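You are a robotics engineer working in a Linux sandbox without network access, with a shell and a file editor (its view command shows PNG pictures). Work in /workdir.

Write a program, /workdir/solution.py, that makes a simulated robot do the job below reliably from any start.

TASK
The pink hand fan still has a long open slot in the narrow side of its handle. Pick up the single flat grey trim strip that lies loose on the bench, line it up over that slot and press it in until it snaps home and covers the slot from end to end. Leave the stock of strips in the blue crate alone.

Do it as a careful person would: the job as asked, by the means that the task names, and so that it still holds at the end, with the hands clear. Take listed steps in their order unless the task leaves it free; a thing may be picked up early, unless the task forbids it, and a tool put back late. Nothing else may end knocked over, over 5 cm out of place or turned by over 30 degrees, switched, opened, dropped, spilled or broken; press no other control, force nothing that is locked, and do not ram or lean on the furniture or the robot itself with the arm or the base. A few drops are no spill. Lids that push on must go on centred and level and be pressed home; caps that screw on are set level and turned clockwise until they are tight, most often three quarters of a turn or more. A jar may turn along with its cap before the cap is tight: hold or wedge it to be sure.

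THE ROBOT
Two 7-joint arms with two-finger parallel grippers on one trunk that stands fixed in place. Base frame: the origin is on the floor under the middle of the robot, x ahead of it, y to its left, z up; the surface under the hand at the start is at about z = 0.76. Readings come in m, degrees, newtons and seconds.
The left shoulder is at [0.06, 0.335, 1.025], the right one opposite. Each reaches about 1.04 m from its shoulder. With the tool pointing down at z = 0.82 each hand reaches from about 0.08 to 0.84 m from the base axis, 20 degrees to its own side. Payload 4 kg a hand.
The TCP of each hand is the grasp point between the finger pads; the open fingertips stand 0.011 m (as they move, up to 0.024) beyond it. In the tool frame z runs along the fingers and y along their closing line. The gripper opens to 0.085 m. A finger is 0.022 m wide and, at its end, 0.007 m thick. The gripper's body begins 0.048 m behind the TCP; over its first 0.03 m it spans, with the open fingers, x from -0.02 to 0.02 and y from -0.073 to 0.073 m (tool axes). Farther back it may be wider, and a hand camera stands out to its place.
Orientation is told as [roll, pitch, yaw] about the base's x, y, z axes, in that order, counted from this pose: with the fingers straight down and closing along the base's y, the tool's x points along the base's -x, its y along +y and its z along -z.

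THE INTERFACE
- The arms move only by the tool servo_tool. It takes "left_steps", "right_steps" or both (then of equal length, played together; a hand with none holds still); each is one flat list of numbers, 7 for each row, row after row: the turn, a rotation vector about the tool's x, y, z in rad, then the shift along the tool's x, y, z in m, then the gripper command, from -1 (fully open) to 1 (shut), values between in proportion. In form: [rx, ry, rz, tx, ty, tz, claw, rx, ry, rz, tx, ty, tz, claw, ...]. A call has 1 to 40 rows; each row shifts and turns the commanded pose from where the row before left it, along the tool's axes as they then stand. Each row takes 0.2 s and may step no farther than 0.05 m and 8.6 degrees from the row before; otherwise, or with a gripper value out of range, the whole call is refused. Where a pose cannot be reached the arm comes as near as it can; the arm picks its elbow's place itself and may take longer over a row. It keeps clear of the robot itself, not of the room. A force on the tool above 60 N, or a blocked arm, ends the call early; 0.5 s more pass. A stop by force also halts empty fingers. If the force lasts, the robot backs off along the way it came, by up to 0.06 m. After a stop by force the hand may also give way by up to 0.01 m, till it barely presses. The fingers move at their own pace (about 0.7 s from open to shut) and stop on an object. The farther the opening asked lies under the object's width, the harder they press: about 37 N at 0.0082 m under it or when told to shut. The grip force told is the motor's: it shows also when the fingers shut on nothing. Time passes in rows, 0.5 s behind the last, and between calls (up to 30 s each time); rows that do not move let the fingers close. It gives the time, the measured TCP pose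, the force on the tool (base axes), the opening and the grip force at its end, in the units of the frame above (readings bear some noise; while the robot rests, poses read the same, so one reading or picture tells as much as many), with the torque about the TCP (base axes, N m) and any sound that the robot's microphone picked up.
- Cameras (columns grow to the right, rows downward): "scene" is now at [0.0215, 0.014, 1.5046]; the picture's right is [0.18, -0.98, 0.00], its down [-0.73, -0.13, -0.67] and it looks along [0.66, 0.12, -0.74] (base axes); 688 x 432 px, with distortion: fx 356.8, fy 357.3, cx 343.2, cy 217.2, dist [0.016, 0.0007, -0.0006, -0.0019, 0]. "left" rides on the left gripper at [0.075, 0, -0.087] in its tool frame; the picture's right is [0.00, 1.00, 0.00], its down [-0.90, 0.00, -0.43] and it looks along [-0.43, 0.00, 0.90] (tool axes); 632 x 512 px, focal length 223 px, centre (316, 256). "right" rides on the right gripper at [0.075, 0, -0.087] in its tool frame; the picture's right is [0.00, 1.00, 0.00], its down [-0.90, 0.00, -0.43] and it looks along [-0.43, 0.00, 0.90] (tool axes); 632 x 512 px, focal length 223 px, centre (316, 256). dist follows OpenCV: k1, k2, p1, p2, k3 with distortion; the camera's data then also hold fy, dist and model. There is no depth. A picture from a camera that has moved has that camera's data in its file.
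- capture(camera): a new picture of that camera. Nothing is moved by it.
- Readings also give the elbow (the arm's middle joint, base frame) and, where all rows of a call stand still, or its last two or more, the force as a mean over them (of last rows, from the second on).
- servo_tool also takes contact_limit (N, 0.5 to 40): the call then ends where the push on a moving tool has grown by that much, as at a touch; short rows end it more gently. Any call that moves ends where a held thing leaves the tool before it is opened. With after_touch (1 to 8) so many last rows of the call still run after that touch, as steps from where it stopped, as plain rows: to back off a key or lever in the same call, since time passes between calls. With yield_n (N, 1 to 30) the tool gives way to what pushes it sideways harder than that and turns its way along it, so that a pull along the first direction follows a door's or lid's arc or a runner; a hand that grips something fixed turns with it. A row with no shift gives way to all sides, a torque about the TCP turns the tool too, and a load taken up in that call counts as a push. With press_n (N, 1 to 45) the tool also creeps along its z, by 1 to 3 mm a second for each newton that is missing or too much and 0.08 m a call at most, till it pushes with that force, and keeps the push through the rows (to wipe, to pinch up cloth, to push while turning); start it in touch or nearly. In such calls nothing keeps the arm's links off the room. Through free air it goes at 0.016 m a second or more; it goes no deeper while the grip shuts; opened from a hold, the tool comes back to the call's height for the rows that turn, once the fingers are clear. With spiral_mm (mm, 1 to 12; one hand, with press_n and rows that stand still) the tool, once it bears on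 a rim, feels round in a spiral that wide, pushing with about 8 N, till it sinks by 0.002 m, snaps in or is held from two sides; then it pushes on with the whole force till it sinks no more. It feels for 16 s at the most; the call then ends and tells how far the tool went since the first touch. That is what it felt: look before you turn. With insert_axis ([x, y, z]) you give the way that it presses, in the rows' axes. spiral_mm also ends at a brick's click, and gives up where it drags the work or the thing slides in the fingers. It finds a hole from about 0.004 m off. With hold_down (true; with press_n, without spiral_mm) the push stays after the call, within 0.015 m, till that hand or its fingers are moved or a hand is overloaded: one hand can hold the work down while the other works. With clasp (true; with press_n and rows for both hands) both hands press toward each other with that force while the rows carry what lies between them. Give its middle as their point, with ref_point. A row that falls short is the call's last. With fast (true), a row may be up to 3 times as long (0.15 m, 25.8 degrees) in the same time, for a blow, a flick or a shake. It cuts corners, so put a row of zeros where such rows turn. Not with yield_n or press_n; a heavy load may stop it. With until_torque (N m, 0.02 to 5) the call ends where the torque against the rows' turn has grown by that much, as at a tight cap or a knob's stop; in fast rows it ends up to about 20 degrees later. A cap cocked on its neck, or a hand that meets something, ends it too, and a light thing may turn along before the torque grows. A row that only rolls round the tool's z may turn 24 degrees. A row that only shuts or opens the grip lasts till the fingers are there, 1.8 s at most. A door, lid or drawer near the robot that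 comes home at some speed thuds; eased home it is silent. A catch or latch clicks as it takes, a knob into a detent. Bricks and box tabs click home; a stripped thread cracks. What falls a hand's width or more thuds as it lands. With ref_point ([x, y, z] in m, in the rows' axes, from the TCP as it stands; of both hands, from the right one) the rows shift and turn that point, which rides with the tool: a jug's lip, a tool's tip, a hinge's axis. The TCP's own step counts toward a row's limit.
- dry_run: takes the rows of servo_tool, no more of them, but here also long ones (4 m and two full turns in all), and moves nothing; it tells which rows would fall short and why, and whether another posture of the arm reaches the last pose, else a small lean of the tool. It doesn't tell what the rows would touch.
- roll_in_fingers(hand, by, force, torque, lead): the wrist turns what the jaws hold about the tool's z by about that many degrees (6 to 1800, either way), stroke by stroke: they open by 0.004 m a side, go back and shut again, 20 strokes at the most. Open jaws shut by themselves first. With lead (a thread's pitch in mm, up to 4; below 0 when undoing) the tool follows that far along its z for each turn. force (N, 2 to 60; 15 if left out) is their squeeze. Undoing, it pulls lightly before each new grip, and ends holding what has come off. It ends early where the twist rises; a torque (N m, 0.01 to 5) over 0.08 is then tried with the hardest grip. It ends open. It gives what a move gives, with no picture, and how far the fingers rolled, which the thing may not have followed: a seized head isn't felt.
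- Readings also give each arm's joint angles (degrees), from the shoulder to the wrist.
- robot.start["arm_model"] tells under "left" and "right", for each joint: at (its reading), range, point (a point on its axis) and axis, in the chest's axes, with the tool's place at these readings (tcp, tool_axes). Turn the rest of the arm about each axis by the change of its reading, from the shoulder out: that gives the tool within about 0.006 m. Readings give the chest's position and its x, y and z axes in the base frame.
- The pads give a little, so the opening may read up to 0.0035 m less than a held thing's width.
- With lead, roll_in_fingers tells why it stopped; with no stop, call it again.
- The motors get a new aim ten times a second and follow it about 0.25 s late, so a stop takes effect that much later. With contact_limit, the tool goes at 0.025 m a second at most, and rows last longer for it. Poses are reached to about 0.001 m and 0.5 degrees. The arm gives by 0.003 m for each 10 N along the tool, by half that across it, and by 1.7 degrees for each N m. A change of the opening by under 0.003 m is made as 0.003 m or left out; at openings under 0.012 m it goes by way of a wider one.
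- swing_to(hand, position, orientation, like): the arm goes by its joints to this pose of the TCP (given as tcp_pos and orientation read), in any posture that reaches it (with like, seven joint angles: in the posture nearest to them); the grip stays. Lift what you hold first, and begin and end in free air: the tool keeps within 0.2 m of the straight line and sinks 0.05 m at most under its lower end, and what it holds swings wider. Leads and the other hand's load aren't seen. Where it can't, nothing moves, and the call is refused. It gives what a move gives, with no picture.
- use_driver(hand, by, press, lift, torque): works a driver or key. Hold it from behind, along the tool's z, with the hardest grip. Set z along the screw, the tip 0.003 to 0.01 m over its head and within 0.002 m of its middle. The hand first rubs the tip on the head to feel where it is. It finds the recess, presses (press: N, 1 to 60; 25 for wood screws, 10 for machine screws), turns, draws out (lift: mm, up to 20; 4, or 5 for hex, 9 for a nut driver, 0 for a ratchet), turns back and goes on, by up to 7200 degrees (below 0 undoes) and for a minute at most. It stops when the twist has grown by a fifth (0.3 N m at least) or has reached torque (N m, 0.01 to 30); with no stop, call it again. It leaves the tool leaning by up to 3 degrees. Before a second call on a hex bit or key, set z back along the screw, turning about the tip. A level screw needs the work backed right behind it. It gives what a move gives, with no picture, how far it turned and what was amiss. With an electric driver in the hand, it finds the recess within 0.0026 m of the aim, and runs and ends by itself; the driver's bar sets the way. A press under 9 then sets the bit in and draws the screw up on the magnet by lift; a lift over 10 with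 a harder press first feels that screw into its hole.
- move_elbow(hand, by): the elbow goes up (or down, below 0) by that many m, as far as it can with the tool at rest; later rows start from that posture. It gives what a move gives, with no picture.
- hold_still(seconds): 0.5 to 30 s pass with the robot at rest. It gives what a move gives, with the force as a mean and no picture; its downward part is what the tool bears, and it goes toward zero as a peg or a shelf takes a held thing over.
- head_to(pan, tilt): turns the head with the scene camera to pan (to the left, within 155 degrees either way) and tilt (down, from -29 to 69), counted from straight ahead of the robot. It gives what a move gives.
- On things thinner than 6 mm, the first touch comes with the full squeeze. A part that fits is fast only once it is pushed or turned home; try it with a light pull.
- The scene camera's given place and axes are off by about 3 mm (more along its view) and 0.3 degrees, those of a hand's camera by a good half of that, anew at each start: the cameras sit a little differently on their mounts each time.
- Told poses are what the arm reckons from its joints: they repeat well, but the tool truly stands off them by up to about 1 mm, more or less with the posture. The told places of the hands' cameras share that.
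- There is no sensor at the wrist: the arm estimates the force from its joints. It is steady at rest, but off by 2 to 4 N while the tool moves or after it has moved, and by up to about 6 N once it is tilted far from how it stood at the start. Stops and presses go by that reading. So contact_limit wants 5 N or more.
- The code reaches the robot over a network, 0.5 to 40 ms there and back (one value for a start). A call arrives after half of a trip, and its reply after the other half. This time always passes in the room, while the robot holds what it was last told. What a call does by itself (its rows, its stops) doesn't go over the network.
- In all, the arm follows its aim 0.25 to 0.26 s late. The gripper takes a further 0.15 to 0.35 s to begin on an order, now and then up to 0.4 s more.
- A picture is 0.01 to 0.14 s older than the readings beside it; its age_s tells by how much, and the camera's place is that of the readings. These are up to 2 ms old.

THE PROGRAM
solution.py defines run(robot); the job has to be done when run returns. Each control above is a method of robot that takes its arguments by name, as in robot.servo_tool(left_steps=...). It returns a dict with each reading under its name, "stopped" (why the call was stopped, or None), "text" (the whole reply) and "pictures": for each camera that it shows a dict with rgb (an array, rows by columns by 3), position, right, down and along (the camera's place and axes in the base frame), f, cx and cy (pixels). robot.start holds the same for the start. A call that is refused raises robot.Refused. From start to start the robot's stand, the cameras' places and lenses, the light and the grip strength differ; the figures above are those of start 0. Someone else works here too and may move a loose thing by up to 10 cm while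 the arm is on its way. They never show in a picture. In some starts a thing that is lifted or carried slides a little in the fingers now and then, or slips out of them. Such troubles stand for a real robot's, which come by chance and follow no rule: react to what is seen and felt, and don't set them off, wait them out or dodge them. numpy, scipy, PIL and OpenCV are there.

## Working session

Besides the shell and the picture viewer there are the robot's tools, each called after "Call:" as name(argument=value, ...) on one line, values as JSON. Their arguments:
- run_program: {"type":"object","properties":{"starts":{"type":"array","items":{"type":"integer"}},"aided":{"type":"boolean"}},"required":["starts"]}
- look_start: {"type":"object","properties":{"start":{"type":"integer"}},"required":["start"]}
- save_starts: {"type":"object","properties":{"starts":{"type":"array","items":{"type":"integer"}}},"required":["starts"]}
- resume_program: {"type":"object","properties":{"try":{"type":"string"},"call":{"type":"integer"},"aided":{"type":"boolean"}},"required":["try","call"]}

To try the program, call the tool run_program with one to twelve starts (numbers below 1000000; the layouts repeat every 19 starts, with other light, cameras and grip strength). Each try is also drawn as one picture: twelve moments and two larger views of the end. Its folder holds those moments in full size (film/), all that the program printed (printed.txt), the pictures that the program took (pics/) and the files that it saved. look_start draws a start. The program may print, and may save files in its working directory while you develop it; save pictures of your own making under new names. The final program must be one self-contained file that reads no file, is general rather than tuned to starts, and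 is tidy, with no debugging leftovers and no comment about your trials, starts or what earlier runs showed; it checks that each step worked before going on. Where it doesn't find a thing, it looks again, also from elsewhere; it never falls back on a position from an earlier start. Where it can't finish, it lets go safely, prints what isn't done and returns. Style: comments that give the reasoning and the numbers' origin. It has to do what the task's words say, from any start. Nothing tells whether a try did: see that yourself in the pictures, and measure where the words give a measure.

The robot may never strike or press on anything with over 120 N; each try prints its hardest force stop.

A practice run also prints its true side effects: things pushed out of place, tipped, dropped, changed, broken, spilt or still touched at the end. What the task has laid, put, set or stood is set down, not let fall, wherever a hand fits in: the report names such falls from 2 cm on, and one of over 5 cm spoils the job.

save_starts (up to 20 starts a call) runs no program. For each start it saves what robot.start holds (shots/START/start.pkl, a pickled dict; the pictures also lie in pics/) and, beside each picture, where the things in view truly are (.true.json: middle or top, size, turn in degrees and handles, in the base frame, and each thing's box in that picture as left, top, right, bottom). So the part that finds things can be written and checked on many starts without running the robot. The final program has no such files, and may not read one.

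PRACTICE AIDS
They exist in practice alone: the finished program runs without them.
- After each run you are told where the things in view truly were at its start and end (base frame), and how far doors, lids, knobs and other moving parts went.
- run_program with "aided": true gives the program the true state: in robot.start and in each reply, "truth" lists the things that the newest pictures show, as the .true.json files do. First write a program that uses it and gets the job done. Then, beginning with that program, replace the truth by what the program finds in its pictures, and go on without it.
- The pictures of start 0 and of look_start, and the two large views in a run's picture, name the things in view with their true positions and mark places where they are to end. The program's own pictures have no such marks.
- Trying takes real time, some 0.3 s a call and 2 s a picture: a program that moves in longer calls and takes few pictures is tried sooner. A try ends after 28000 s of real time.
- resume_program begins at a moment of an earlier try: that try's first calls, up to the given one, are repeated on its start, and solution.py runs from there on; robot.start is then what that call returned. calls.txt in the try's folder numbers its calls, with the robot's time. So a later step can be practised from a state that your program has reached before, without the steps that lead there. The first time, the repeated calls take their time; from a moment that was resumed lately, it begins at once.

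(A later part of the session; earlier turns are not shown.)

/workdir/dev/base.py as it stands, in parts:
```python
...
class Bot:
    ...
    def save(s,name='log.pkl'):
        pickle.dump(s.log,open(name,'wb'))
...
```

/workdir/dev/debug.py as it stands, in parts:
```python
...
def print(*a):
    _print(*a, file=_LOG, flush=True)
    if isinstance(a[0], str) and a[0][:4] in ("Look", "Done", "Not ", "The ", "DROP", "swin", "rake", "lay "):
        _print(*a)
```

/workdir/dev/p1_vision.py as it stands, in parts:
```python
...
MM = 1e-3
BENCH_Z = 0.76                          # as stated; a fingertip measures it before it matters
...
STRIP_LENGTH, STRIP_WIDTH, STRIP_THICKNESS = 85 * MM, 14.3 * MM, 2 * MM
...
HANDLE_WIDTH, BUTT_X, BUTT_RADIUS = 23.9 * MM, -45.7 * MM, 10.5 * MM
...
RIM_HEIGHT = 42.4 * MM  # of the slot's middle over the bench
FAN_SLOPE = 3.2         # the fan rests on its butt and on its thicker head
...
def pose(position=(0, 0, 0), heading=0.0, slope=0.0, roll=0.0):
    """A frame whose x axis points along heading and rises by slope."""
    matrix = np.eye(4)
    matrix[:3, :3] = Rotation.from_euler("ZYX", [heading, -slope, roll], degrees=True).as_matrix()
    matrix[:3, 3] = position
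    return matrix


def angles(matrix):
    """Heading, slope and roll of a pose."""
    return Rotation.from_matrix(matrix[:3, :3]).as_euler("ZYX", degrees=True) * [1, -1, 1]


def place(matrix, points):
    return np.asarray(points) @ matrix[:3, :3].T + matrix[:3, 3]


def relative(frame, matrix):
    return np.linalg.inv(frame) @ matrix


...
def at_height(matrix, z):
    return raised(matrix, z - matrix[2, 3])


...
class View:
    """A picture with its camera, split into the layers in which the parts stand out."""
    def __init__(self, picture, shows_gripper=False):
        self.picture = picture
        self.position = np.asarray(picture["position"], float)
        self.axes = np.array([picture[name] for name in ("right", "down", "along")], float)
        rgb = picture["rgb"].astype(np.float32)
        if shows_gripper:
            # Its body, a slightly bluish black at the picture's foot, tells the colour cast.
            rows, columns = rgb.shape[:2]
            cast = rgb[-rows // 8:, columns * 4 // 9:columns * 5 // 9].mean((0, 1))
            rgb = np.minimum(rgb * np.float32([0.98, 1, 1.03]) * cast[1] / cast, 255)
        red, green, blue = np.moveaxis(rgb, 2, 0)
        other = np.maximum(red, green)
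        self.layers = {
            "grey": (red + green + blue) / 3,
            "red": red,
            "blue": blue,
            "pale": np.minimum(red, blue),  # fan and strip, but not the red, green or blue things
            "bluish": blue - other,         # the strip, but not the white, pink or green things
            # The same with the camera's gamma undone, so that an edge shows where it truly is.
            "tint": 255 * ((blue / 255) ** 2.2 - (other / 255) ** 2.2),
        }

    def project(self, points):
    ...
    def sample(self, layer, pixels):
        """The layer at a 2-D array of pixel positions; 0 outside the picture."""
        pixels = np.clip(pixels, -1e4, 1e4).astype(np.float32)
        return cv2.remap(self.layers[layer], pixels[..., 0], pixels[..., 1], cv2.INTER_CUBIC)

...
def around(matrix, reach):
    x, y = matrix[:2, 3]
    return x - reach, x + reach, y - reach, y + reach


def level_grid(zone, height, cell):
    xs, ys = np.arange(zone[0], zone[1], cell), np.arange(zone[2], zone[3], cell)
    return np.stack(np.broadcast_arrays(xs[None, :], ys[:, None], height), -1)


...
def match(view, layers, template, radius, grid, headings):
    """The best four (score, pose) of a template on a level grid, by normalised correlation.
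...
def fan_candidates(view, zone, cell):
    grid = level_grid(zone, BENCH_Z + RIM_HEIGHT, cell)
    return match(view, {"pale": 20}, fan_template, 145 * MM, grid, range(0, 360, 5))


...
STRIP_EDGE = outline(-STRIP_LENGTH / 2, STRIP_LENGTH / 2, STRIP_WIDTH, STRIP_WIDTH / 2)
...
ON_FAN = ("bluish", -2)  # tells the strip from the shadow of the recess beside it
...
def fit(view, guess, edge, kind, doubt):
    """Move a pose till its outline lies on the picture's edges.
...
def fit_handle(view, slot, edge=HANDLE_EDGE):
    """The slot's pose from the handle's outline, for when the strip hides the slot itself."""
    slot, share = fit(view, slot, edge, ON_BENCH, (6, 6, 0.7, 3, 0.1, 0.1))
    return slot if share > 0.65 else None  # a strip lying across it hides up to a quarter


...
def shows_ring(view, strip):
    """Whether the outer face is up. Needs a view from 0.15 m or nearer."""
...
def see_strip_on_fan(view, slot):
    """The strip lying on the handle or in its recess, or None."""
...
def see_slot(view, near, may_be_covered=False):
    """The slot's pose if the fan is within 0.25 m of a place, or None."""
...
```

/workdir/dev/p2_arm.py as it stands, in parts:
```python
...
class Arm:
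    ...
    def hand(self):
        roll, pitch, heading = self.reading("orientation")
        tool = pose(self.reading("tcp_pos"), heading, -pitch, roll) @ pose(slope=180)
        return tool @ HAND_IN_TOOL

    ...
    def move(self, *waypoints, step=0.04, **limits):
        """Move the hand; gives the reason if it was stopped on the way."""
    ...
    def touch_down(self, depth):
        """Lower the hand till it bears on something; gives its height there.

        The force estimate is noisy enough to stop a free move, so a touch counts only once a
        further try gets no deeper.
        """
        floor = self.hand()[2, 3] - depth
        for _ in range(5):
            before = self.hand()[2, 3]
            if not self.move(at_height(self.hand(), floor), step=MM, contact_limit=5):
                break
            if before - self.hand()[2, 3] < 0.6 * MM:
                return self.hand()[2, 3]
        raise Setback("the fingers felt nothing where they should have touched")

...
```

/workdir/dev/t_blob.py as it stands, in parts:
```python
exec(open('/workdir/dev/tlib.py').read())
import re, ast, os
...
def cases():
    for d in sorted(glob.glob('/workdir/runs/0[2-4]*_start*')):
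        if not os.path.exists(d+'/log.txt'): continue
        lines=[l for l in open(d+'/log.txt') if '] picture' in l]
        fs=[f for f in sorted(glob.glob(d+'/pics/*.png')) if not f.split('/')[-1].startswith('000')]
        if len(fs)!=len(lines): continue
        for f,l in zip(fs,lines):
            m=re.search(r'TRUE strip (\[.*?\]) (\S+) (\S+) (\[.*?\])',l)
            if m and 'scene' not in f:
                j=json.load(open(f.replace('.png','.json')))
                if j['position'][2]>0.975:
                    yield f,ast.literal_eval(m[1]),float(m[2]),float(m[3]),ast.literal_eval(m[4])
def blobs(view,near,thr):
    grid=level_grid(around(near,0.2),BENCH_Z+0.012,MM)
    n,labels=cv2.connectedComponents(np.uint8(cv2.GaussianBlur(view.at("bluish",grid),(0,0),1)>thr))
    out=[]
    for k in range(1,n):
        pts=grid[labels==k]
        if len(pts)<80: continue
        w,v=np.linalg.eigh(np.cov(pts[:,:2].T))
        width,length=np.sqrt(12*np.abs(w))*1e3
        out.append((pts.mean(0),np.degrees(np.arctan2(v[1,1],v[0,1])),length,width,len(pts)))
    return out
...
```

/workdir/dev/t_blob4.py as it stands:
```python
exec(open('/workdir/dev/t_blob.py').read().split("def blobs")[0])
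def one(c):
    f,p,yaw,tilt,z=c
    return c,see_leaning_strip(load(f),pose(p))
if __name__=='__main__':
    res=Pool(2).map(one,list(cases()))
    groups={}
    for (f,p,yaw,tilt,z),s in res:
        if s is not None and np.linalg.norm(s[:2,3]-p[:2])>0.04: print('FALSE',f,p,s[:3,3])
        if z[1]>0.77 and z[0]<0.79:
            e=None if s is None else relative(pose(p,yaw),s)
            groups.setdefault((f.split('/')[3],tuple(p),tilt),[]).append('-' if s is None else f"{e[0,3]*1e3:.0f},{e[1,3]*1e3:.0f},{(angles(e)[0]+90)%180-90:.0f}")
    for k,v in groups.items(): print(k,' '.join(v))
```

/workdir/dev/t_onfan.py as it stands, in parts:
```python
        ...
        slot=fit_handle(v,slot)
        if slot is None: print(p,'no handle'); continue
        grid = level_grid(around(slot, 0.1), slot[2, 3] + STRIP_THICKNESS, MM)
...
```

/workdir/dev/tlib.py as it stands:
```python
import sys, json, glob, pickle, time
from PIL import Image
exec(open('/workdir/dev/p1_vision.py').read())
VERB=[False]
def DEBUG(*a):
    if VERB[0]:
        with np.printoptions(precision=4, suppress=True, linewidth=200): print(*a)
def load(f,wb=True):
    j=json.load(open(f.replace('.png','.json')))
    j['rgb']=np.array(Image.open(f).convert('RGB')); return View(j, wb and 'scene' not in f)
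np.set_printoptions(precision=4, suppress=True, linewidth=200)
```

```bash
cd /workdir && cat > dev/t_ends.py <<'EOF'
exec(open('/workdir/dev/tlib.py').read())
import os
run=sys.argv[1]; tiles=[]
for d in sorted(glob.glob(f'/workdir/runs/{run}_start*'),key=lambda d:int(d.split('start')[1])):
    f=[f for f in sorted(glob.glob(d+'/pics/*.png')) if 'scene' not in f][-1]
    v=load(f)
    near=pose((*v.position[:2],BENCH_Z+RIM_HEIGHT))
    fan=fan_candidates(v,around(near,0.25),2*MM)[0][1]
    slot=fit_handle(v,fan@pose(slope=FAN_SLOPE))
    if slot is None: print(d,'no handle'); slot=fan
    s=see_strip_on_fan(v,slot)
    r=relative(slot,s) if s is not None else None
    print(d.split('/')[-1],f.split('/')[-1],None if r is None else ((r[:2,3]*1e3).round(2),round(angles(r)[0],2),'ring',bool(shows_ring(v,s))))
    xs,ys=np.meshgrid(np.arange(-55,75,0.22)*MM,np.arange(20,-20,-0.22)*MM)
    px=v.project(place(slot,np.stack([xs,ys,0*xs],-1))).astype(np.float32)
    t=cv2.remap(v.picture['rgb'],px[...,0],px[...,1],cv2.INTER_CUBIC)
    cv2.putText(t,d.split('start')[1],(4,18),0,0.6,(255,255,0),2); tiles.append(t)
while len(tiles)%3: tiles.append(0*tiles[0])
Image.fromarray(np.vstack([np.hstack(tiles[i:i+3]) for i in range(0,len(tiles),3)])).save('/workdir/dev/ends.png')
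EOF
python3 dev/t_ends.py 045; cat runs/045_start1111/calls.txt | tr '\n' ';' | cut -c1-2500; echo; ls runs/045_start808/pics | grep png | tr '\n' ' '; ls runs/045_start1111 runs/045_start1111/pics | tr '\n' ' '
```

```text
045_start101 062_left.png (array([-0.37, -0.06]), np.float64(-0.15), 'ring', True)
045_start202 115_left.png (array([-0.45, -0.04]), np.float64(0.07), 'ring', True)
045_start303 056_left.png (array([-0.18, -0.17]), np.float64(-0.69), 'ring', True)
045_start404 055_left.png (array([-0.16, -0.04]), np.float64(0.13), 'ring', True)
045_start505 053_left.png (array([-0.24, -0.03]), np.float64(-0.53), 'ring', True)
045_start606 056_left.png (array([-0.34,  0.07]), np.float64(-0.2), 'ring', True)
045_start707 060_left.png (array([-0.09, -0.15]), np.float64(0.59), 'ring', True)
045_start808 069_left.png (array([-0.11,  0.08]), np.float64(0.02), 'ring', True)
045_start909 056_left.png (array([-0.28,  0.12]), np.float64(-0.02), 'ring', True)
045_start1010 060_left.png (array([-0.31, -0.07]), np.float64(0.2), 'ring', True)
045_start1111 076_left.png (array([-0.3,  0. ]), np.float64(-0.42), 'ring', True)
045_start1212 054_left.png (array([-0.1 , -0.11]), np.float64(-0.17), 'ring', True)
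1 3.0 s servo_tool;2 5.7 s servo_tool;3 6.8 s head_to;4 6.8 s capture;5 13.6 s servo_tool;6 13.6 s capture;7 16.1 s servo_tool;8 16.1 s capture;9 19.2 s servo_tool;10 19.2 s capture;11 23.1 s servo_tool;12 24.2 s servo_tool;13 24.2 s capture;14 25.7 s servo_tool;15 29.8 s servo_tool;16 31.5 s servo_tool;17 32.2 s servo_tool;18 33.5 s servo_tool;19 34.2 s servo_tool;20 35.4 s servo_tool;21 36.5 s servo_tool;22 39.2 s servo_tool;23 39.2 s capture;24 42.4 s servo_tool;25 42.4 s capture;26 43.4 s servo_tool;27 44.3 s servo_tool;28 44.3 s capture;29 45.5 s servo_tool;30 46.8 s servo_tool;31 48.1 s servo_tool;32 48.1 s capture;33 50.1 s servo_tool;34 54.9 s servo_tool;35 56.6 s servo_tool;36 62.1 s servo_tool;37 66.6 s servo_tool;38 66.6 s capture;39 69.1 s servo_tool;40 69.1 s capture;41 72.0 s servo_tool;42 72.0 s capture;43 75.6 s servo_tool;44 76.8 s servo_tool;45 76.8 s capture;46 78.7 s servo_tool;47 78.7 s capture;48 81.0 s servo_tool;49 85.3 s servo_tool;50 87.2 s servo_tool;51 88.7 s servo_tool;52 90.2 s servo_tool;53 91.8 s servo_tool;54 93.3 s servo_tool;55 94.8 s servo_tool;56 96.3 s servo_tool;57 97.8 s servo_tool;58 100.8 s servo_tool;59 102.1 s servo_tool;60 102.1 s capture;61 107.5 s servo_tool;

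000_left.png 000_right.png 000_scene.png 005_scene.png 008_left.png 010_left.png 013_left.png 017_left.png 029_left.png 032_left.png 034_left.png 038_left.png 042_left.png 045_left.png 047_left.png 051_left.png 053_left.png 069_left.png runs/045_start1111: calls.txt film film.png pics printed.txt solution.py  runs/045_start1111/pics: 000_left.json 000_left.png 000_right.json 000_right.png 000_scene.json 000_scene.png 005_scene.json 005_scene.png 008_left.json 008_left.png 010_left.json 010_left.png 013_left.json 013_left.png 017_left.json 017_left.png 029_left.json 029_left.png 032_left.json 032_left.png 035_left.json 035_left.png 040_left.json 040_left.png 048_left.json 048_left.png 051_left.json 051_left.png 053_left.json 053_left.png 057_left.json 057_left.png 059_left.json 059_left.png 076_left.json 076_left.png 
```

View /workdir/dev/ends.png

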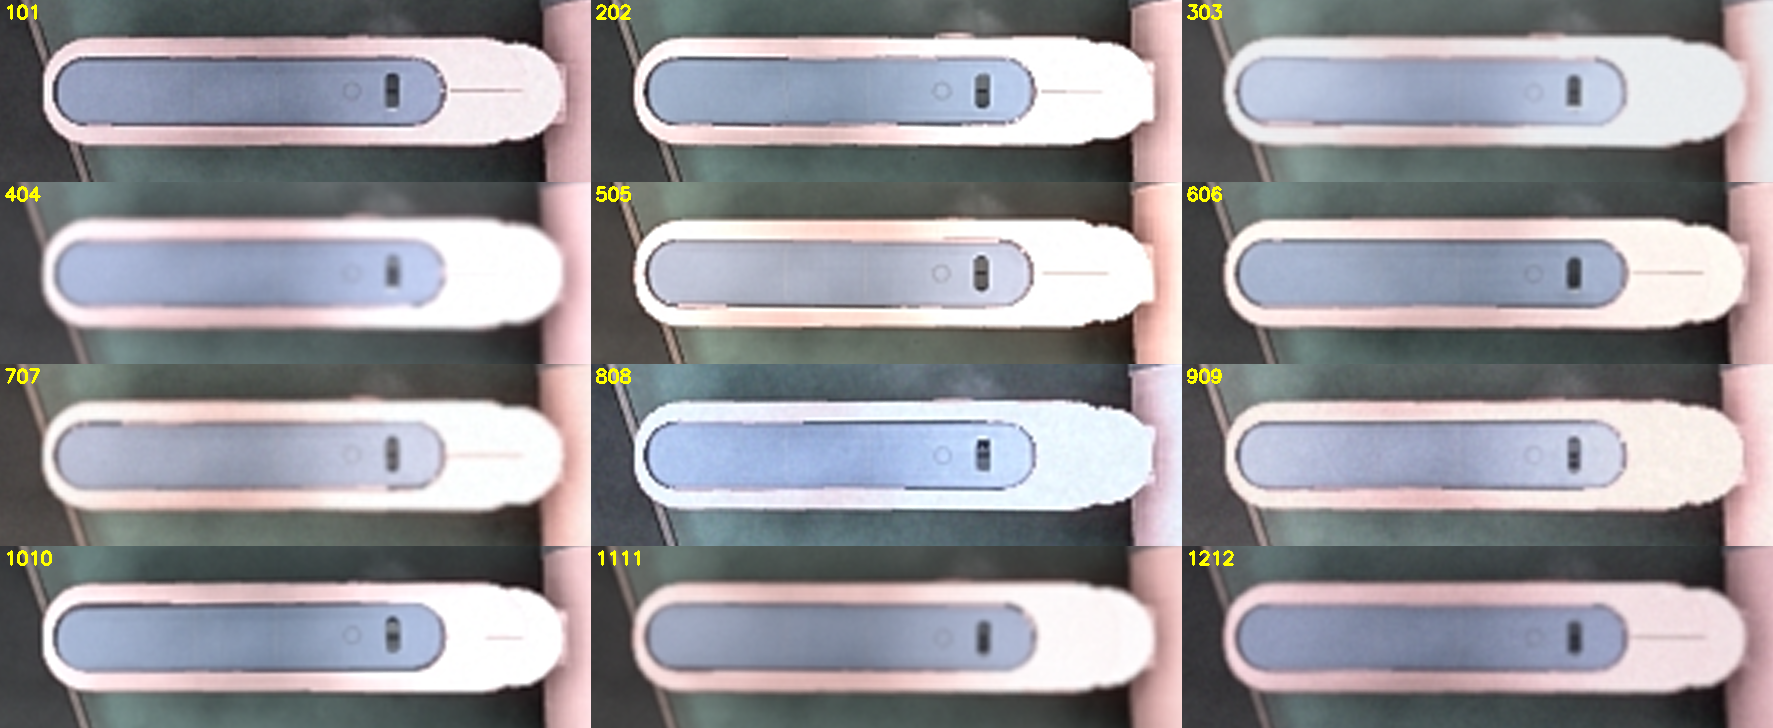

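```bash
cd /workdir && python3 - <<'EOF'
exec(open('/workdir/dev/tlib.py').read())
VERB[0]=True
tiles=[]
for n in ('034','038','042','045','051','053','069'):
    f=f'/workdir/runs/045_start808/pics/{n}_left.png'
    v=load(f); print(n,v.position, v.picture['rgb'][-64:,281:351].mean((0,1)))
    slot0=pose((0.7025,-0.075,0.8024),-18,FAN_SLOPE)
    slot=fit_handle(v,slot0)
    if slot is None: slot=slot0; print('no handle')
    s=see_strip_on_fan(v,slot)
    print('   ->',None if s is None else (relative(slot,s)[:3,3]*1e3,angles(relative(slot,s))))
    xs,ys=np.meshgrid(np.arange(-55,75,0.22)*MM,np.arange(20,-20,-0.22)*MM)
    px=v.project(place(slot,np.stack([xs,ys,0*xs],-1))).astype(np.float32)
    t=cv2.remap(v.picture['rgb'],px[...,0],px[...,1],cv2.INTER_CUBIC)
    b=np.clip(v.sample('bluish',px)*4+100,0,255).astype(np.uint8)
    tiles.append(np.hstack([t,np.repeat(b[...,None],3,2)]))
Image.fromarray(np.vstack(tiles)).save('/workdir/dev/steep.png')
EOF
```

```text
034 [ 0.7055 -0.0763  0.945 ] [41.7612 45.2002 51.0799]
    fit 152 grey 0.6 [ 0.88  0.1  -1.89  0.1  -0.02 -0.    0.1 ]
no handle
  on fan? strip_t 0.71 [ 0.7035 -0.075   0.8044] -18.0
    fit 132 bluish 0.72 [-0.48 -0.21  0.35 -0.02  0.1   0.01  0.55]
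    cutout [116.  -0.]
   -> (array([0.5783, 0.1019, 2.3487]), array([-0.0226,  0.0989,  0.0126]))
038 [ 0.7055 -0.0762  0.9568] [57.2451 61.9299 69.8208]
    fit 152 grey 0.96 [ 0.87  0.13 -0.78  0.06  0.04 -0.   -0.23]
  on fan? strip_t 0.67 [ 0.6944 -0.0722  0.8037] -17.944063164365424
  on fan? strip_t 0.45 [ 0.7904 -0.0712  0.8037] 0.05593683563457219
  on fan? strip_t 0.34 [ 0.7554 -0.1372  0.8037] -5.944063164365428
  on fan? strip_t 0.32 [ 0.8024 -0.1412  0.8037] 0.05593683563457219
   -> None
042 [ 0.6632 -0.0507  0.9968] [50.0353 53.748  60.2891]
    fit 152 grey 0.96 [ 0.43  0.11 -1.8   0.09 -0.03 -0.    0.02]
  on fan? strip_t 0.73 [ 0.703  -0.0751  0.8026] -17.914133339775677
    fit 132 bluish 1.0 [-0.09 -0.01 -0.49 -0.06 -0.09 -0.01  0.49]
    cutout [131.  -0.]
   -> (array([ 0.0175, -0.0108,  1.5108]), array([-0.0567, -0.0866, -0.0068]))
045 [ 0.6642 -0.0518  0.9989] [50.0473 53.6833 60.2172]
    fit 152 grey 0.96 [ 0.55  0.11 -1.77  0.09 -0.03 -0.    0.02]
  on fan? strip_t 0.73 [ 0.7032 -0.0751  0.8027] -17.907366384027455
    fit 132 bluish 1.0 [-0.19 -0.   -0.4  -0.02 -0.05  0.    0.45]
    cutout [98. -1.]
   -> (array([-0.0814, -0.001 ,  1.5961]), array([-0.0196, -0.0523,  0.0039]))
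051 [ 0.7087 -0.0776  0.9537] [41.5212 45.1471 51.1181]
    fit 152 grey 0.97 [ 0.8   0.17 -1.34  0.09  0.01  0.   -0.15]
  on fan? strip_t 0.79 [ 0.7044 -0.0751  0.8031] -17.910730754605414
    fit 132 bluish 0.83 [-1.13 -0.23 -0.67 -0.1  -0.07 -0.02  0.68]
    cutout [136.  -2.]
   -> (array([-0.0693,  0.0733,  1.3341]), array([-0.0953, -0.0691, -0.02  ]))
053 [ 0.7084 -0.0778  0.9541] [42.9886 46.7567 53.1554]
    fit 152 grey 0.98 [ 0.95  0.08 -1.16  0.03  0.03 -0.01 -0.24]
  on fan? strip_t 0.79 [ 0.7035 -0.0752  0.8033] -17.968245157974028
    fit 132 bluish 0.9 [-0.25  0.05 -0.7  -0.08  0.14 -0.02  0.62]
    cutout [127.  -3.]
   -> (array([-0.1365,  0.0527,  1.2953]), array([-0.0816,  0.1369, -0.0228]))
069 [ 0.7105 -0.0785  0.9581] [49.1935 53.4004 60.7634]
    fit 152 grey 0.95 [ 1.21 -0.11 -1.28  0.16  0.05 -0.   -0.19]
  on fan? strip_t 0.81 [ 0.7037 -0.0755  0.8032] -17.83669444524848
    fit 132 bluish 0.97 [-0.21  0.09  0.16  0.01  0.23 -0.03  0.25]
    cutout [119.  -2.]
   -> (array([-0.1004,  0.0849,  2.1642]), array([ 0.0154,  0.2268, -0.0269]))
```

View /workdir/dev/steep.png

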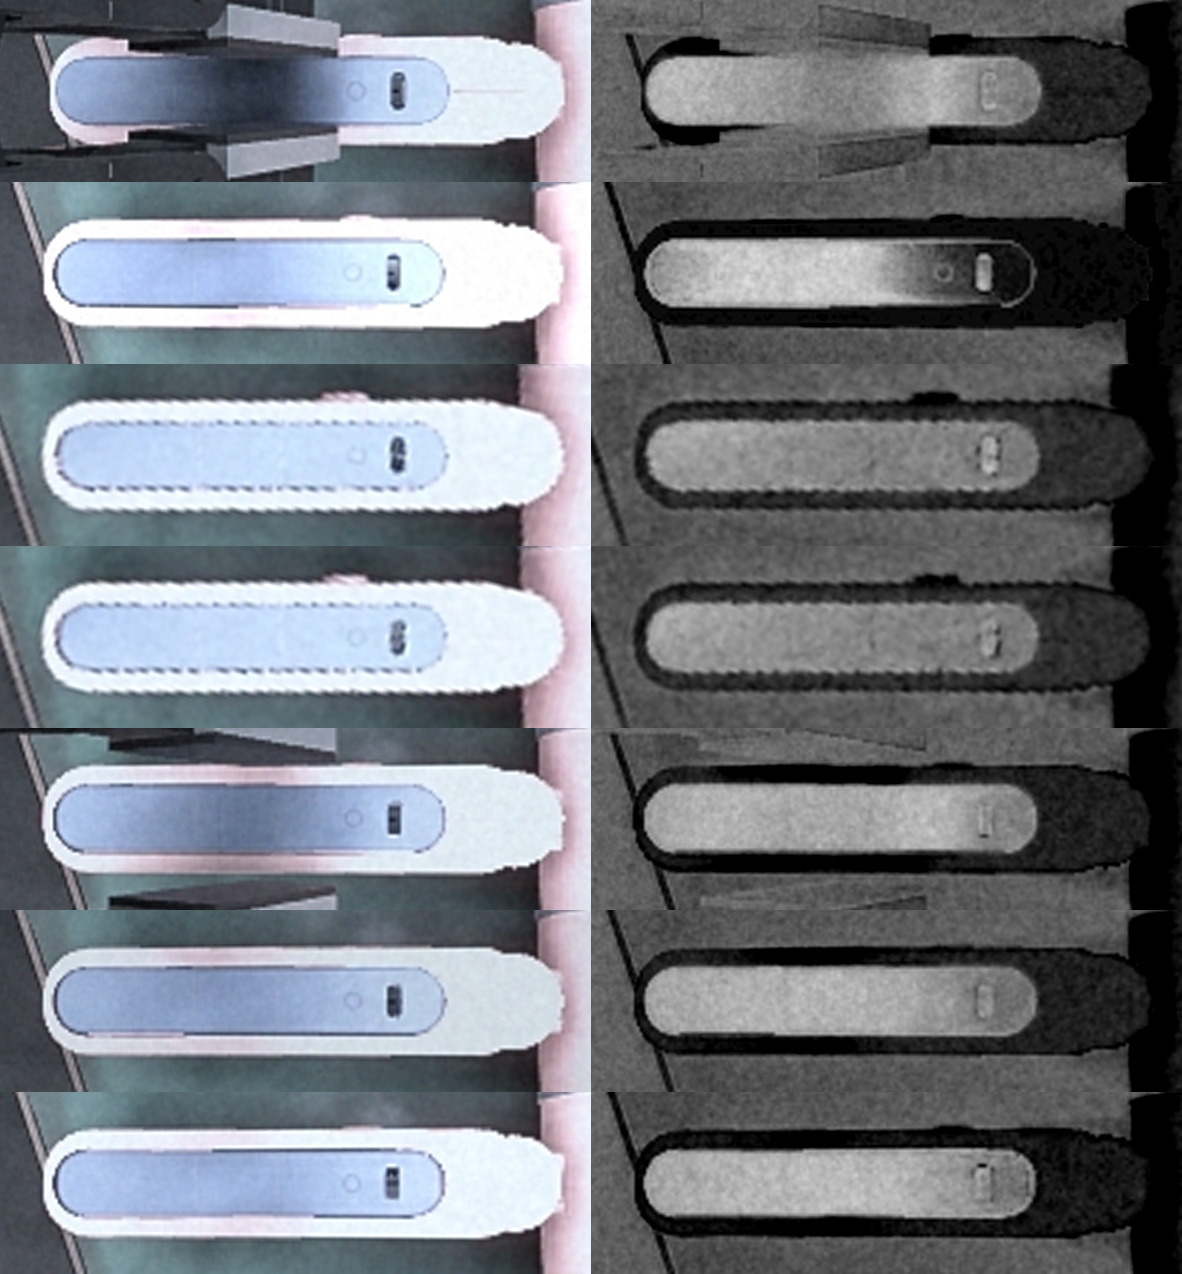

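```bash
cd /workdir && cat dev/t_wb.py; cat dev/t_upright.py; cat > dev/t_fade.py <<'EOF'
exec(open('/workdir/dev/t_blob.py').read().split("def blobs")[0])
def loadk(f,k):
    j=json.load(open(f.replace('.png','.json')))
    rgb=np.array(Image.open(f).convert('RGB')).astype(np.float32)
    cast=rgb[-64:,280:351].mean((0,1)); g=np.float32([0.98,1,1.03])*cast[1]/cast
    rgb=np.minimum(rgb*g,255) if k==0 else np.minimum(rgb*g**(1-(rgb/255)**k),255)
    j['rgb']=rgb; return View(j,False)
def score(v,slot,template,height):
    grid = level_grid(around(slot, 0.06), slot[2, 3] + height, MM)
    for s,g in match(v, {"bluish": 5}, template, 68 * MM, grid, angles(slot)[0] + np.arange(-90, 90, 3)):
        x, y = relative(slot, g)[:2, 3]
        if abs(x) < 50 * MM and abs(y) < HANDLE_WIDTH / 2: return float(s),g
    return 0,None
KS=(0,8,4,2)
def one(f):
    v=loadk(f,0)
    fan=fan_candidates(v,around(pose(v.position),0.2),2*MM)[0][1]
    slot=fit_handle(v,fan@pose(slope=FAN_SLOPE))
    if slot is None: return None
    out=[]
    for k in KS:
        v=loadk(f,k); s,g=score(v,slot,strip_template,STRIP_THICKNESS)
        sh=fit(v,slot@pose((0,0,STRIP_THICKNESS)),STRIP_EDGE,ON_FAN,(3,3,0.7,3,0.3,0.3))[1]
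        out.append((round(s,2),round(float(sh),2)))
    return f[14:],out
fs=[]
for d in sorted(glob.glob('/workdir/runs/039_*')+glob.glob('/workdir/runs/04[05]_*')):
    p=[f for f in sorted(glob.glob(d+'/pics/*.png')) if 'scene' not in f]
    fs+=p[-2:]
fs+=[f'/workdir/runs/045_start808/pics/{n}_left.png' for n in ('038','042','045')]+[f'/workdir/runs/045_start1111/pics/{n}_left.png' for n in ('040','048','051')]
res=[r for r in Pool(2).map(one,fs) if r]
a=np.array([r[1] for r in res])
print(len(res),'min',a.min(0).tolist(),'p10',np.percentile(a,10,axis=0).tolist(),'median',np.median(a,0).tolist())
for r in sorted(res,key=lambda r:r[1][0][0])[:8]: print(r)
EOF
python3 dev/t_fade.py
```

```text
exec(open('dev/t_cov.py').read().split("if __name__")[0])
def side(v,s):
    q=(place(s,[(0.03,0,0),(-0.03,0,0)])-v.position)@v.axes.T
    return q[:,0]/q[:,2]*135
R=[]
for d in sorted(glob.glob('runs/039_start*')+glob.glob('runs/03[12]_start*')+glob.glob('runs/02[3689]_start*')):
    ref=None
    for p,fan,st,nxt in logged(d):
        if not st or st[0][2]<0.8: continue
        g=pose(st[0]+[0,0,0.001],st[1],st[2])
        if st[0][2]>0.82 and nxt and 'fit 80 grey' in ' '.join(nxt).replace('fit %d'%len(STRIP_ENDS),'fit 80'):
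            v=load(p); s,share=fit(v,g,STRIP_ENDS,ON_BENCH,(8,3,3,1,1.5,.2)); ref=side(v,s); zref=relative(pose(g[:3,3]),s)[2,3]
        if not any(' tint ' in k for k in nxt) or ref is None: continue
        out=[]
        for wb in (False,True):
            v=load(p,wb)
            s,share=fit(v,raised(g,zref),STRIP_ENDS,IN_HAND,(6,2,0.5,1,.1,.1))
            e=side(v,s)-ref; out+= [share,e.mean(),np.degrees((e[0]-e[1])/60)]
        cast=v.picture['rgb'][-64:,280:350].mean((0,1))
        R.append([int(d.split('start')[1]),cast[2]/cast[0],*out])
R=np.array(R)
for st in np.unique(R[:,0]):
    r=R[R[:,0]==st]; print(int(st),len(r),'b/r %.2f'%r[:,1].mean(),'raw share %.2f y %.2f h %.2f'%(r[:,2].min(),*np.abs(r[:,3:5]).max(0)),'| wb share %.2f y %.2f h %.2f'%(r[:,5].min(),*np.abs(r[:,6:8]).max(0)))
print(np.sqrt((R[:,[3,4,6,7]]**2).mean(0)))
exec(open('dev/tlib.py').read())
from multiprocessing import Pool
cv2.setNumThreads(1)
def one(f):
    v=load(f)
    near=pose((0.72,-0.07,0.80))
    slot=see_slot(v,near,True)
    if slot is None: return f,None
    out=[]
    for template,h in ((strip_template,2*MM),(upright_strip_template,9*MM)):
        grid = level_grid(around(slot, 0.1), slot[2, 3] + h, MM)
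        best=(0,0,0,0)
        for score, guess in match(v, {"bluish": 5}, template, 68 * MM, grid, range(0, 180, 2)):
            r = relative(slot, guess)
            if abs(r[0, 3]) < 50 * MM and abs(r[1, 3]) < HANDLE_WIDTH / 2:
                best=(score,r[0,3]*1e3,r[1,3]*1e3,(angles(r)[0]+90)%180-90); break
        out.append('%.2f x%5.1f y%5.1f h%5.1f'%best)
    c=relative(slot,pose(v.position))[:3,3]*1e3
    return f,' | '.join(out)+' | flat fit %d cam %s'%(see_strip_on_fan(v,slot) is not None,c.round())
fs=[f for d in sys.argv[1:] for f in sorted(glob.glob(f'runs/{d}/pics/*.png')) if 'scene' not in f and '/000' not in f]
with Pool(4) as p:
    for f,r in p.map(one,fs):
        if r: print(f[5:],r)
78 min [[0.67, 0.57], [0.73, 0.67], [0.77, 0.64], [0.76, 0.74]] p10 [[0.79, 0.88], [0.8, 0.827], [0.807, 0.867], [0.79, 0.86]] median [[0.82, 0.98], [0.825, 0.95], [0.825, 0.95], [0.83, 0.97]]
('045_start808/pics/038_left.png', [(0.67, 0.95), (0.82, 0.79), (0.82, 0.92), (0.82, 0.94)])
('045_start808/pics/042_left.png', [(0.73, 1.0), (0.83, 0.96), (0.85, 0.86), (0.86, 0.92)])
('045_start808/pics/045_left.png', [(0.73, 1.0), (0.83, 0.98), (0.85, 0.95), (0.85, 0.95)])
('040_start27/pics/055_left.png', [(0.76, 1.0), (0.73, 0.89), (0.77, 0.95), (0.79, 1.0)])
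('040_start27/pics/039_left.png', [(0.77, 0.88), (0.74, 0.74), (0.77, 0.8), (0.8, 0.85)])
('040_start37/pics/038_left.png', [(0.78, 0.92), (0.83, 0.78), (0.85, 0.87), (0.88, 0.92)])
('045_start1010/pics/060_left.png', [(0.78, 1.0), (0.77, 0.98), (0.8, 1.0), (0.82, 1.0)])
('040_start35/pics/063_left.png', [(0.79, 0.98), (0.78, 0.98), (0.81, 1.0), (0.85, 1.0)])
```

```bash
cd /workdir && (python3 dev/t_wb.py | tail -30 > /tmp/wb_old.txt; grep -l "upright on the fan" runs/*/log.txt) ; python3 - <<'EOF'
def sub(p,pairs):
    t=open(p).read()
    for a,b in pairs:
        assert t.count(a)==1,(p,a,t.count(a))
        t=t.replace(a,b)
    open(p,'w').write(t)
sub('dev/p1_vision.py',[
('''            rgb = np.minimum(rgb * np.float32([0.98, 1, 1.03]) * cast[1] / cast, 255)
''','''            gain = np.float32([0.98, 1, 1.03]) * cast[1] / cast
            rgb *= gain ** (1 - (rgb / 255) ** 3)  # highlights are clipped, and so have no cast
'''),
])
sub('dev/p2_arm.py',[
('''            if not self.move(at_height(self.hand(), floor), step=MM, contact_limit=5):
                break
            if before - self.hand()[2, 3] < 0.6 * MM:
                return self.hand()[2, 3]
''','''            stopped = self.move(at_height(self.hand(), floor), step=MM, contact_limit=5)
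            if before - self.hand()[2, 3] < 0.6 * MM:
                return self.hand()[2, 3]
            if not stopped:
                break
'''),
])
EOF
python3 dev/t_wb.py | tail -30 > /tmp/wb_new.txt; paste -d'\n' /tmp/wb_old.txt /tmp/wb_new.txt | awk 'NR%2==1{o=$0; next}{split($0,a,"|"); print o, "|| new", a[2] (a[2]==""?$0:"")}'; python3 dev/t_blob4.py; python3 dev/t_upright.py 036_start5 037_start5 038_start10 | cut -c1-150 | head -60
```

```text
runs/034_start5/log.txt
runs/035_start10/log.txt
runs/036_start5/log.txt
runs/037_start5/log.txt
runs/038_start10/log.txt
runs/044_start31/log.txt
0 8 b/r 1.06 raw share 0.78 y 0.22 h 0.28 | wb share 0.76 y 0.19 h 0.23 || new  wb share 0.75 y 0.24 h 0.28
1 4 b/r 1.05 raw share 0.85 y 0.11 h 0.18 | wb share 0.82 y 0.17 h 0.24 || new  wb share 0.82 y 0.14 h 0.20
2 10 b/r 1.15 raw share 0.68 y 0.15 h 1.29 | wb share 0.88 y 0.18 h 0.80 || new  wb share 0.56 y 0.23 h 1.39
5 6 b/r 1.05 raw share 0.69 y 0.10 h 0.10 | wb share 0.85 y 0.21 h 0.12 || new  wb share 0.66 y 0.12 h 0.12
6 1 b/r 1.02 raw share 0.78 y 0.01 h 0.49 | wb share 0.72 y 0.02 h 0.51 || new  wb share 0.74 y 0.00 h 0.48
8 2 b/r 1.07 raw share 0.85 y 0.03 h 0.12 | wb share 0.95 y 0.02 h 0.12 || new  wb share 0.84 y 0.03 h 0.14
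9 3 b/r 1.01 raw share 0.81 y 0.10 h 0.13 | wb share 0.71 y 0.07 h 0.14 || new  wb share 0.81 y 0.06 h 0.11
10 2 b/r 1.07 raw share 0.84 y 0.15 h 0.17 | wb share 0.82 y 0.15 h 0.14 || new  wb share 0.82 y 0.14 h 0.16
12 5 b/r 1.11 raw share 0.66 y 0.07 h 0.11 | wb share 0.89 y 0.11 h 0.12 || new  wb share 0.69 y 0.11 h 0.36
14 2 b/r 0.92 raw share 0.86 y 0.10 h 0.09 | wb share 0.88 y 0.10 h 0.09 || new  wb share 0.86 y 0.08 h 0.15
15 2 b/r 1.03 raw share 0.93 y 0.15 h 0.22 | wb share 0.90 y 0.09 h 0.21 || new  wb share 0.94 y 0.11 h 0.20
16 4 b/r 1.18 raw share 0.79 y 0.30 h 0.11 | wb share 0.88 y 0.37 h 0.29 || new  wb share 0.65 y 0.19 h 0.30
17 2 b/r 1.18 raw share 0.84 y 0.21 h 0.08 | wb share 0.88 y 0.21 h 0.05 || new  wb share 0.70 y 0.30 h 0.60
18 2 b/r 1.04 raw share 0.88 y 0.12 h 0.15 | wb share 0.88 y 0.17 h 0.11 || new  wb share 0.89 y 0.17 h 0.10
19 2 b/r 1.05 raw share 0.96 y 0.05 h 0.04 | wb share 0.90 y 0.04 h 0.07 || new  wb share 0.95 y 0.04 h 0.05
20 3 b/r 0.92 raw share 0.75 y 0.18 h 0.31 | wb share 0.74 y 0.17 h 0.38 || new  wb share 0.80 y 0.22 h 0.33
21 2 b/r 0.93 raw share 0.71 y 0.32 h 0.22 | wb share 0.74 y 0.46 h 0.29 || new  wb share 0.70 y 0.21 h 0.23
22 2 b/r 1.10 raw share 0.99 y 0.16 h 0.15 | wb share 0.99 y 0.17 h 0.18 || new  wb share 0.95 y 0.12 h 0.12
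23 2 b/r 1.04 raw share 0.93 y 0.03 h 0.03 | wb share 0.97 y 0.03 h 0.02 || new  wb share 0.95 y 0.03 h 0.02
24 2 b/r 1.09 raw share 0.84 y 0.06 h 0.23 | wb share 0.93 y 0.17 h 0.16 || new  wb share 0.72 y 0.07 h 0.34
25 2 b/r 1.04 raw share 0.85 y 0.04 h 0.10 | wb share 0.90 y 0.08 h 0.02 || new  wb share 0.93 y 0.04 h 0.05
[0.1139 0.2285 0.1222 0.1722] || new [0.1138 0.2283 0.1075 0.2523]
('024_start9', (0.71, 0.067, 0.767), 90.0) 0,-1,0 -2,-0,0 1,-1,0
('026_start0', (0.746, -0.058, 0.79), 43.0) 3,-0,-2 6,0,-2 6,-4,-17 6,4,12
('026_start2', (0.695, -0.056, 0.789), 41.0) 3,1,-2 7,1,-2 7,-4,-16 3,1,-3 6,1,-0 6,-3,-15 8,6,14
('026_start2', (0.699, -0.06, 0.792), 47.0) 4,-0,-4 8,-1,-3 7,-7,-21 10,7,13
('026_start5', (0.701, -0.053, 0.792), 47.0) 4,-0,-2 9,0,-1 8,-6,-18 10,5,15
('028_start5', (0.752, -0.098, 0.767), 90.0) - - - 0,-1,-0 9,1,-1 12,1,-0 - 2,-2,1
('037_start5', (0.59, 0.129, 0.767), 90.0) - -0,-0,0 -4,0,0 1,-0,-1
('038_start10', (0.552, 0.131, 0.767), 90.0) -0,1,-0 -3,1,-0 2,1,-0
('039_start18', (0.698, 0.039, 0.767), 90.0) - - -5,3,0 -1,-3,0
('041_start31', (0.746, -0.056, 0.796), 100.0) - 0,-0,-1 7,-8,-21 - - - - - - - - - - - 5,-3,-9 - - -11,-1,7 - -12,-1,7 - -
('041_start32', (0.64, -0.058, 0.787), 38.0) 5,-1,-4 10,-1,-2 8,-7,-16 4,-1,-3 9,-0,-1 5,-1,-3 9,-1,-3 4,-1,-3 10,-1,-2 5,0,-2 9,-0,-3
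('041_start32', (0.638, -0.057, 0.786), 36.0) 5,1,-2 10,-2,-4 7,-6,-15
('041_start32', (0.642, -0.058, 0.788), 40.0) 6,-0,-3 8,-1,-3 - 10,5,11 6,-1,-4 10,-2,-5
('041_start36', (0.717, -0.105, 0.784), 33.0) -2,2,-5 -2,2,-5 - 5,1,-3 -6,3,-2 -6,3,-5 -5,5,-16 -7,1,2
('041_start36', (0.697, -0.053, 0.79), 43.0) 2,3,7 6,3,7 8,1,-2 2,8,22
('042_start31', (0.746, -0.056, 0.796), 100.0) - - 4,-3,-9 -
('043_start31', (0.746, -0.056, 0.796), 100.0) - - - - 6,-4,-8 -
('043_start31', (0.585, -0.091, 0.767), 90.0) - 3,-0,-0 -9,-1,-2 -
('044_start31', (0.822, -0.055, 0.767), 90.0) - - 7,3,-1 - - - - 7,3,-2 - - - - 3,-2,1
('044_start32', (0.666, -0.04, 0.767), 90.0) - 2,-1,-0 9,-0,-1 -0,-1,-1 - 1,-0,-0 8,1,-0 1,-1,-1
('044_start33', (0.688, -0.057, 0.786), 37.0) 4,-1,-4 10,-1,-3 9,-6,-15 8,5,10
036_start5/pics/139_left.png 0.30 x-18.5 y  0.7 h-14.6 | 0.57 x-19.3 y  1.4 h -8.6 | flat fit 0 cam [-33.  14. 202.]
036_start5/pics/149_left.png 0.30 x 21.3 y-11.4 h-18.6 | 0.57 x-19.3 y  1.4 h -8.6 | flat fit 0 cam [-34.  13. 201.]
036_start5/pics/151_left.png 0.00 x  0.0 y  0.0 h  0.0 | 0.55 x-19.3 y  1.4 h -8.7 | flat fit 0 cam [  0.  -1. 212.]
036_start5/pics/154_left.png 0.00 x  0.0 y  0.0 h  0.0 | 0.48 x-17.2 y  0.9 h -8.7 | flat fit 0 cam [ -5.   0. 160.]
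037_start5/pics/139_left.png 0.33 x 29.3 y 11.0 h-18.7 | 0.56 x-19.3 y  1.5 h -8.7 | flat fit 0 cam [-33.  12. 203.]
037_start5/pics/149_left.png 0.31 x 21.3 y-11.4 h-16.6 | 0.56 x-19.3 y  1.4 h -8.6 | flat fit 0 cam [-32.  13. 202.]
037_start5/pics/151_left.png 0.00 x  0.0 y  0.0 h  0.0 | 0.57 x-19.3 y  1.5 h -8.7 | flat fit 0 cam [ -3.   1. 212.]
037_start5/pics/154_left.png 0.00 x  0.0 y  0.0 h  0.0 | 0.51 x-19.3 y  1.5 h -8.8 | flat fit 0 cam [ -2.   0. 161.]
037_start5/pics/167_left.png 0.37 x 27.8 y -9.0 h 12.9 | 0.22 x 10.6 y  9.5 h  0.9 | flat fit 0 cam [-33.  15. 201.]
037_start5/pics/186_left.png 0.00 x  0.0 y  0.0 h  0.0 | 0.25 x 18.8 y  9.4 h -0.9 | flat fit 0 cam [-32.  13. 204.]
037_start5/pics/205_left.png 0.38 x 29.9 y -9.6 h 14.8 | 0.27 x  8.7 y  9.0 h  0.8 | flat fit 0 cam [-95.   1. 174.]
037_start5/pics/224_left.png 0.85 x  0.1 y -0.0 h -1.0 | 0.36 x  0.4 y -4.1 h -1.0 | flat fit 1 cam [ 20.  -0. 155.]
037_start5/pics/237_left.png 0.83 x  0.1 y -0.0 h  0.8 | 0.35 x -0.0 y -2.2 h -3.2 | flat fit 1 cam [ 21.   1. 158.]
038_start10/pics/147_left.png 0.35 x 27.9 y -1.4 h  6.2 | 0.63 x 11.9 y  0.6 h 10.3 | flat fit 0 cam [-29.  12. 201.]
038_start10/pics/157_left.png 0.00 x  0.0 y  0.0 h  0.0 | 0.62 x 11.9 y  0.6 h 10.2 | flat fit 0 cam [-33.  11. 201.]
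038_start10/pics/159_left.png 0.00 x  0.0 y  0.0 h  0.0 | 0.57 x 12.8 y  0.9 h 10.2 | flat fit 0 cam [ 34.   3. 212.]
038_start10/pics/162_left.png 0.00 x  0.0 y  0.0 h  0.0 | 0.53 x 12.8 y  0.9 h 10.2 | flat fit 0 cam [ 27.   3. 160.]
038_start10/pics/175_left.png 0.00 x  0.0 y  0.0 h  0.0 | 0.25 x 17.2 y -9.2 h  0.2 | flat fit 0 cam [-33.  12. 203.]
038_start10/pics/193_left.png 0.00 x  0.0 y  0.0 h  0.0 | 0.24 x 17.2 y -9.2 h  0.3 | flat fit 0 cam [-32.  14. 202.]
038_start10/pics/212_left.png 0.00 x  0.0 y  0.0 h  0.0 | 0.27 x  7.7 y -9.2 h -1.8 | flat fit 0 cam [-94.  -0. 170.]
038_start10/pics/221_left.png 0.84 x  0.1 y -0.0 h  0.2 | 0.35 x  0.5 y  3.1 h  2.2 | flat fit 1 cam [ 21.  -1. 155.]
038_start10/pics/233_left.png 0.84 x  1.1 y  0.3 h  0.2 | 0.35 x  0.5 y  3.1 h  2.2 | flat fit 1 cam [ 22.  -2. 156.]
```

```bash
cd /workdir && cat > dev/t_fade2.py <<'EOF'
src=open('/workdir/dev/t_fade.py').read()
exec(src.split("KS=")[0])
KS=(0,10,6,3)
def one(f):
    v=loadk(f,0)
    slot=see_slot(v,pose((0.72,-0.07,0.80)),True)
    if slot is None: return None
    return f[14:],[round(score(loadk(f,k),slot,upright_strip_template,9*MM)[0],2) for k in KS],[round(score(loadk(f,k),slot,strip_template,2*MM)[0],2) for k in KS]
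fs=[f'/workdir/runs/037_start5/pics/{n}_left.png' for n in (139,149,151,154,167,224)]+[f'/workdir/runs/038_start10/pics/{n}_left.png' for n in (147,157,159,162,221)]
fs+=[f'/workdir/runs/045_start808/pics/{n}_left.png' for n in ('038','042','045')]
import subprocess
fs+=[f for f,p,yaw,tilt,z in cases() if z[0]>0.79 and 60<tilt<120 and '044_' in f]
for r in Pool(2).map(one,fs): print(r)
EOF
python3 dev/t_fade2.py; grep -v "^      J\|    fit\|cutout\|flat?\|  fan?" runs/044_start31/log.txt | grep -B6 -A24 "found upright" | cut -c1-170
```

```text
('037_start5/pics/139_left.png', [0.55, 0.54, 0.55, 0.55], [0.31, 0.31, 0.31, 0.31])
('037_start5/pics/149_left.png', [0.54, 0.54, 0.54, 0.54], [0.31, 0.3, 0.3, 0.3])
('037_start5/pics/151_left.png', [0.55, 0.55, 0.55, 0.55], [0, 0, 0.29, 0.29])
('037_start5/pics/154_left.png', [0.49, 0.49, 0.49, 0.49], [0, 0, 0, 0])
('037_start5/pics/167_left.png', [0, 0.21, 0.21, 0.21], [0, 0, 0, 0])
('037_start5/pics/224_left.png', [0.35, 0.35, 0.35, 0.36], [0.84, 0.83, 0.84, 0.85])
('038_start10/pics/147_left.png', [0.61, 0.62, 0.61, 0.61], [0, 0, 0, 0])
('038_start10/pics/157_left.png', [0.6, 0.6, 0.6, 0.6], [0.33, 0.33, 0.33, 0])
('038_start10/pics/159_left.png', [0.53, 0.53, 0.53, 0.54], [0, 0, 0, 0])
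('038_start10/pics/162_left.png', [0.49, 0.46, 0.46, 0.47], [0, 0, 0, 0.3])
('038_start10/pics/221_left.png', [0.35, 0.35, 0.35, 0.35], [0.83, 0.83, 0.83, 0.84])
('045_start808/pics/038_left.png', [0.29, 0.37, 0.37, 0.37], [0.67, 0.81, 0.82, 0.83])
('045_start808/pics/042_left.png', [0.33, 0.36, 0.36, 0.37], [0.73, 0.83, 0.84, 0.85])
('045_start808/pics/045_left.png', [0.32, 0.36, 0.36, 0.37], [0.73, 0.83, 0.84, 0.85])
 [125] picture | TRUE d fan [0.813, -0.079, 0.783] -18.0 3 [0.76, 0.806] | TRUE strip [0.822, -0.055, 0.767] -22.0 90 [0.76, 0.774]
  on fan? strip_t 0.36 [ 0.7962 -0.0843  0.8028] -18.2719588575357
 [127] picture | TRUE d fan [0.813, -0.079, 0.783] -18.0 3 [0.76, 0.806] | TRUE strip [0.822, -0.055, 0.767] -22.0 90 [0.76, 0.774]
 [129] picture | TRUE d fan [0.813, -0.079, 0.783] -18.0 3 [0.76, 0.806] | TRUE strip [0.822, -0.055, 0.767] -22.0 90 [0.76, 0.774]
  on fan? strip_t 0.44 [ 0.8042 -0.0643  0.8028] -18.2719588575357
  on fan? upright 0.57 [ 0.8072 -0.0643  0.8098] -21.2719588575357
found upright on the fan [ 0.8072 -0.0643  0.8099] [-21.2798   3.2017   0.1402] slot [ 0.8022 -0.0743  0.8008] [-18.272    3.2046  -0.0279]
hold left [ 0. 32. -0.]
 [131] picture | TRUE d fan [0.813, -0.079, 0.783] -18.0 3 [0.76, 0.806] | TRUE strip [0.822, -0.055, 0.767] -22.0 90 [0.76, 0.774]
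Looking again: the strip is no longer where it lay
  unwind [-11.1   5.6   2.7  99.6  -0.6  74.7 114. ] [-33.6   6.7 -22.5  98.5   2.3  75.1 110.8]
 [134] picture | TRUE d fan [0.813, -0.079, 0.783] -18.0 3 [0.76, 0.806] | TRUE strip [0.822, -0.055, 0.767] -22.0 90 [0.76, 0.774]
 [136] picture | TRUE d fan [0.813, -0.079, 0.783] -18.0 3 [0.76, 0.806] | TRUE strip [0.822, -0.055, 0.767] -22.0 90 [0.76, 0.774]
  on fan? strip_t 0.34 [ 0.7963 -0.0843  0.8027] -18.106922597808882
 [138] picture | TRUE d fan [0.813, -0.079, 0.783] -18.0 3 [0.76, 0.806] | TRUE strip [0.822, -0.055, 0.767] -22.0 90 [0.76, 0.774]
 [140] picture | TRUE d fan [0.813, -0.079, 0.783] -18.0 3 [0.76, 0.806] | TRUE strip [0.822, -0.055, 0.767] -22.0 90 [0.76, 0.774]
  on fan? strip_t 0.43 [ 0.8053 -0.0633  0.8027] -18.106922597808882
  unsettled? [ 0.8297 -0.0548  0.7743] 72 5
found unsettled [ 0.8297 -0.0548  0.7743] [156.533  -0.      0.   ] slot [ 0.8023 -0.0743  0.8007] [-18.1069   3.1995  -0.036 ]
swing 21.0
  unwind [  4.4   5.2  19.2  99.4  -1.7  75.6 115.1] [-33.6   6.7 -22.5  98.5   2.3  75.1 110.8]
  unwound [-31.3   6.7 -19.8  98.4   2.   75.3 111. ] 285.2 None
 [150] picture | TRUE d fan [0.809, -0.116, 0.783] 3.0 4 [0.76, 0.807] | TRUE strip [0.822, -0.055, 0.767] -22.0 90 [0.76, 0.774]
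 [152] picture | TRUE d fan [0.809, -0.116, 0.783] 3.0 4 [0.76, 0.807] | TRUE strip [0.822, -0.055, 0.767] -22.0 90 [0.76, 0.774]
 [154] picture | TRUE d fan [0.809, -0.116, 0.783] 3.0 4 [0.76, 0.807] | TRUE strip [0.822, -0.055, 0.767] -22.0 90 [0.76, 0.774]
  on fan? strip_t 0.4 [ 0.8229 -0.1051  0.8044] -6.927318589626876
 [156] picture | TRUE d fan [0.809, -0.116, 0.783] 3.0 4 [0.76, 0.807] | TRUE strip [0.822, -0.055, 0.767] -22.0 90 [0.76, 0.774]
  unsettled? [ 0.8407 -0.0581  0.7743] 40 2
  unsettled? [ 0.8249 -0.0584  0.7743] 79 4
found unsettled [ 0.8249 -0.0584  0.7743] [159.041  -0.      0.   ] slot [ 0.7979 -0.1151  0.8024] [ 2.0727  3.2102 -0.0486]
rake [ 0.03    0.022  -0.0154] [-20.959  32.     -0.   ]
```

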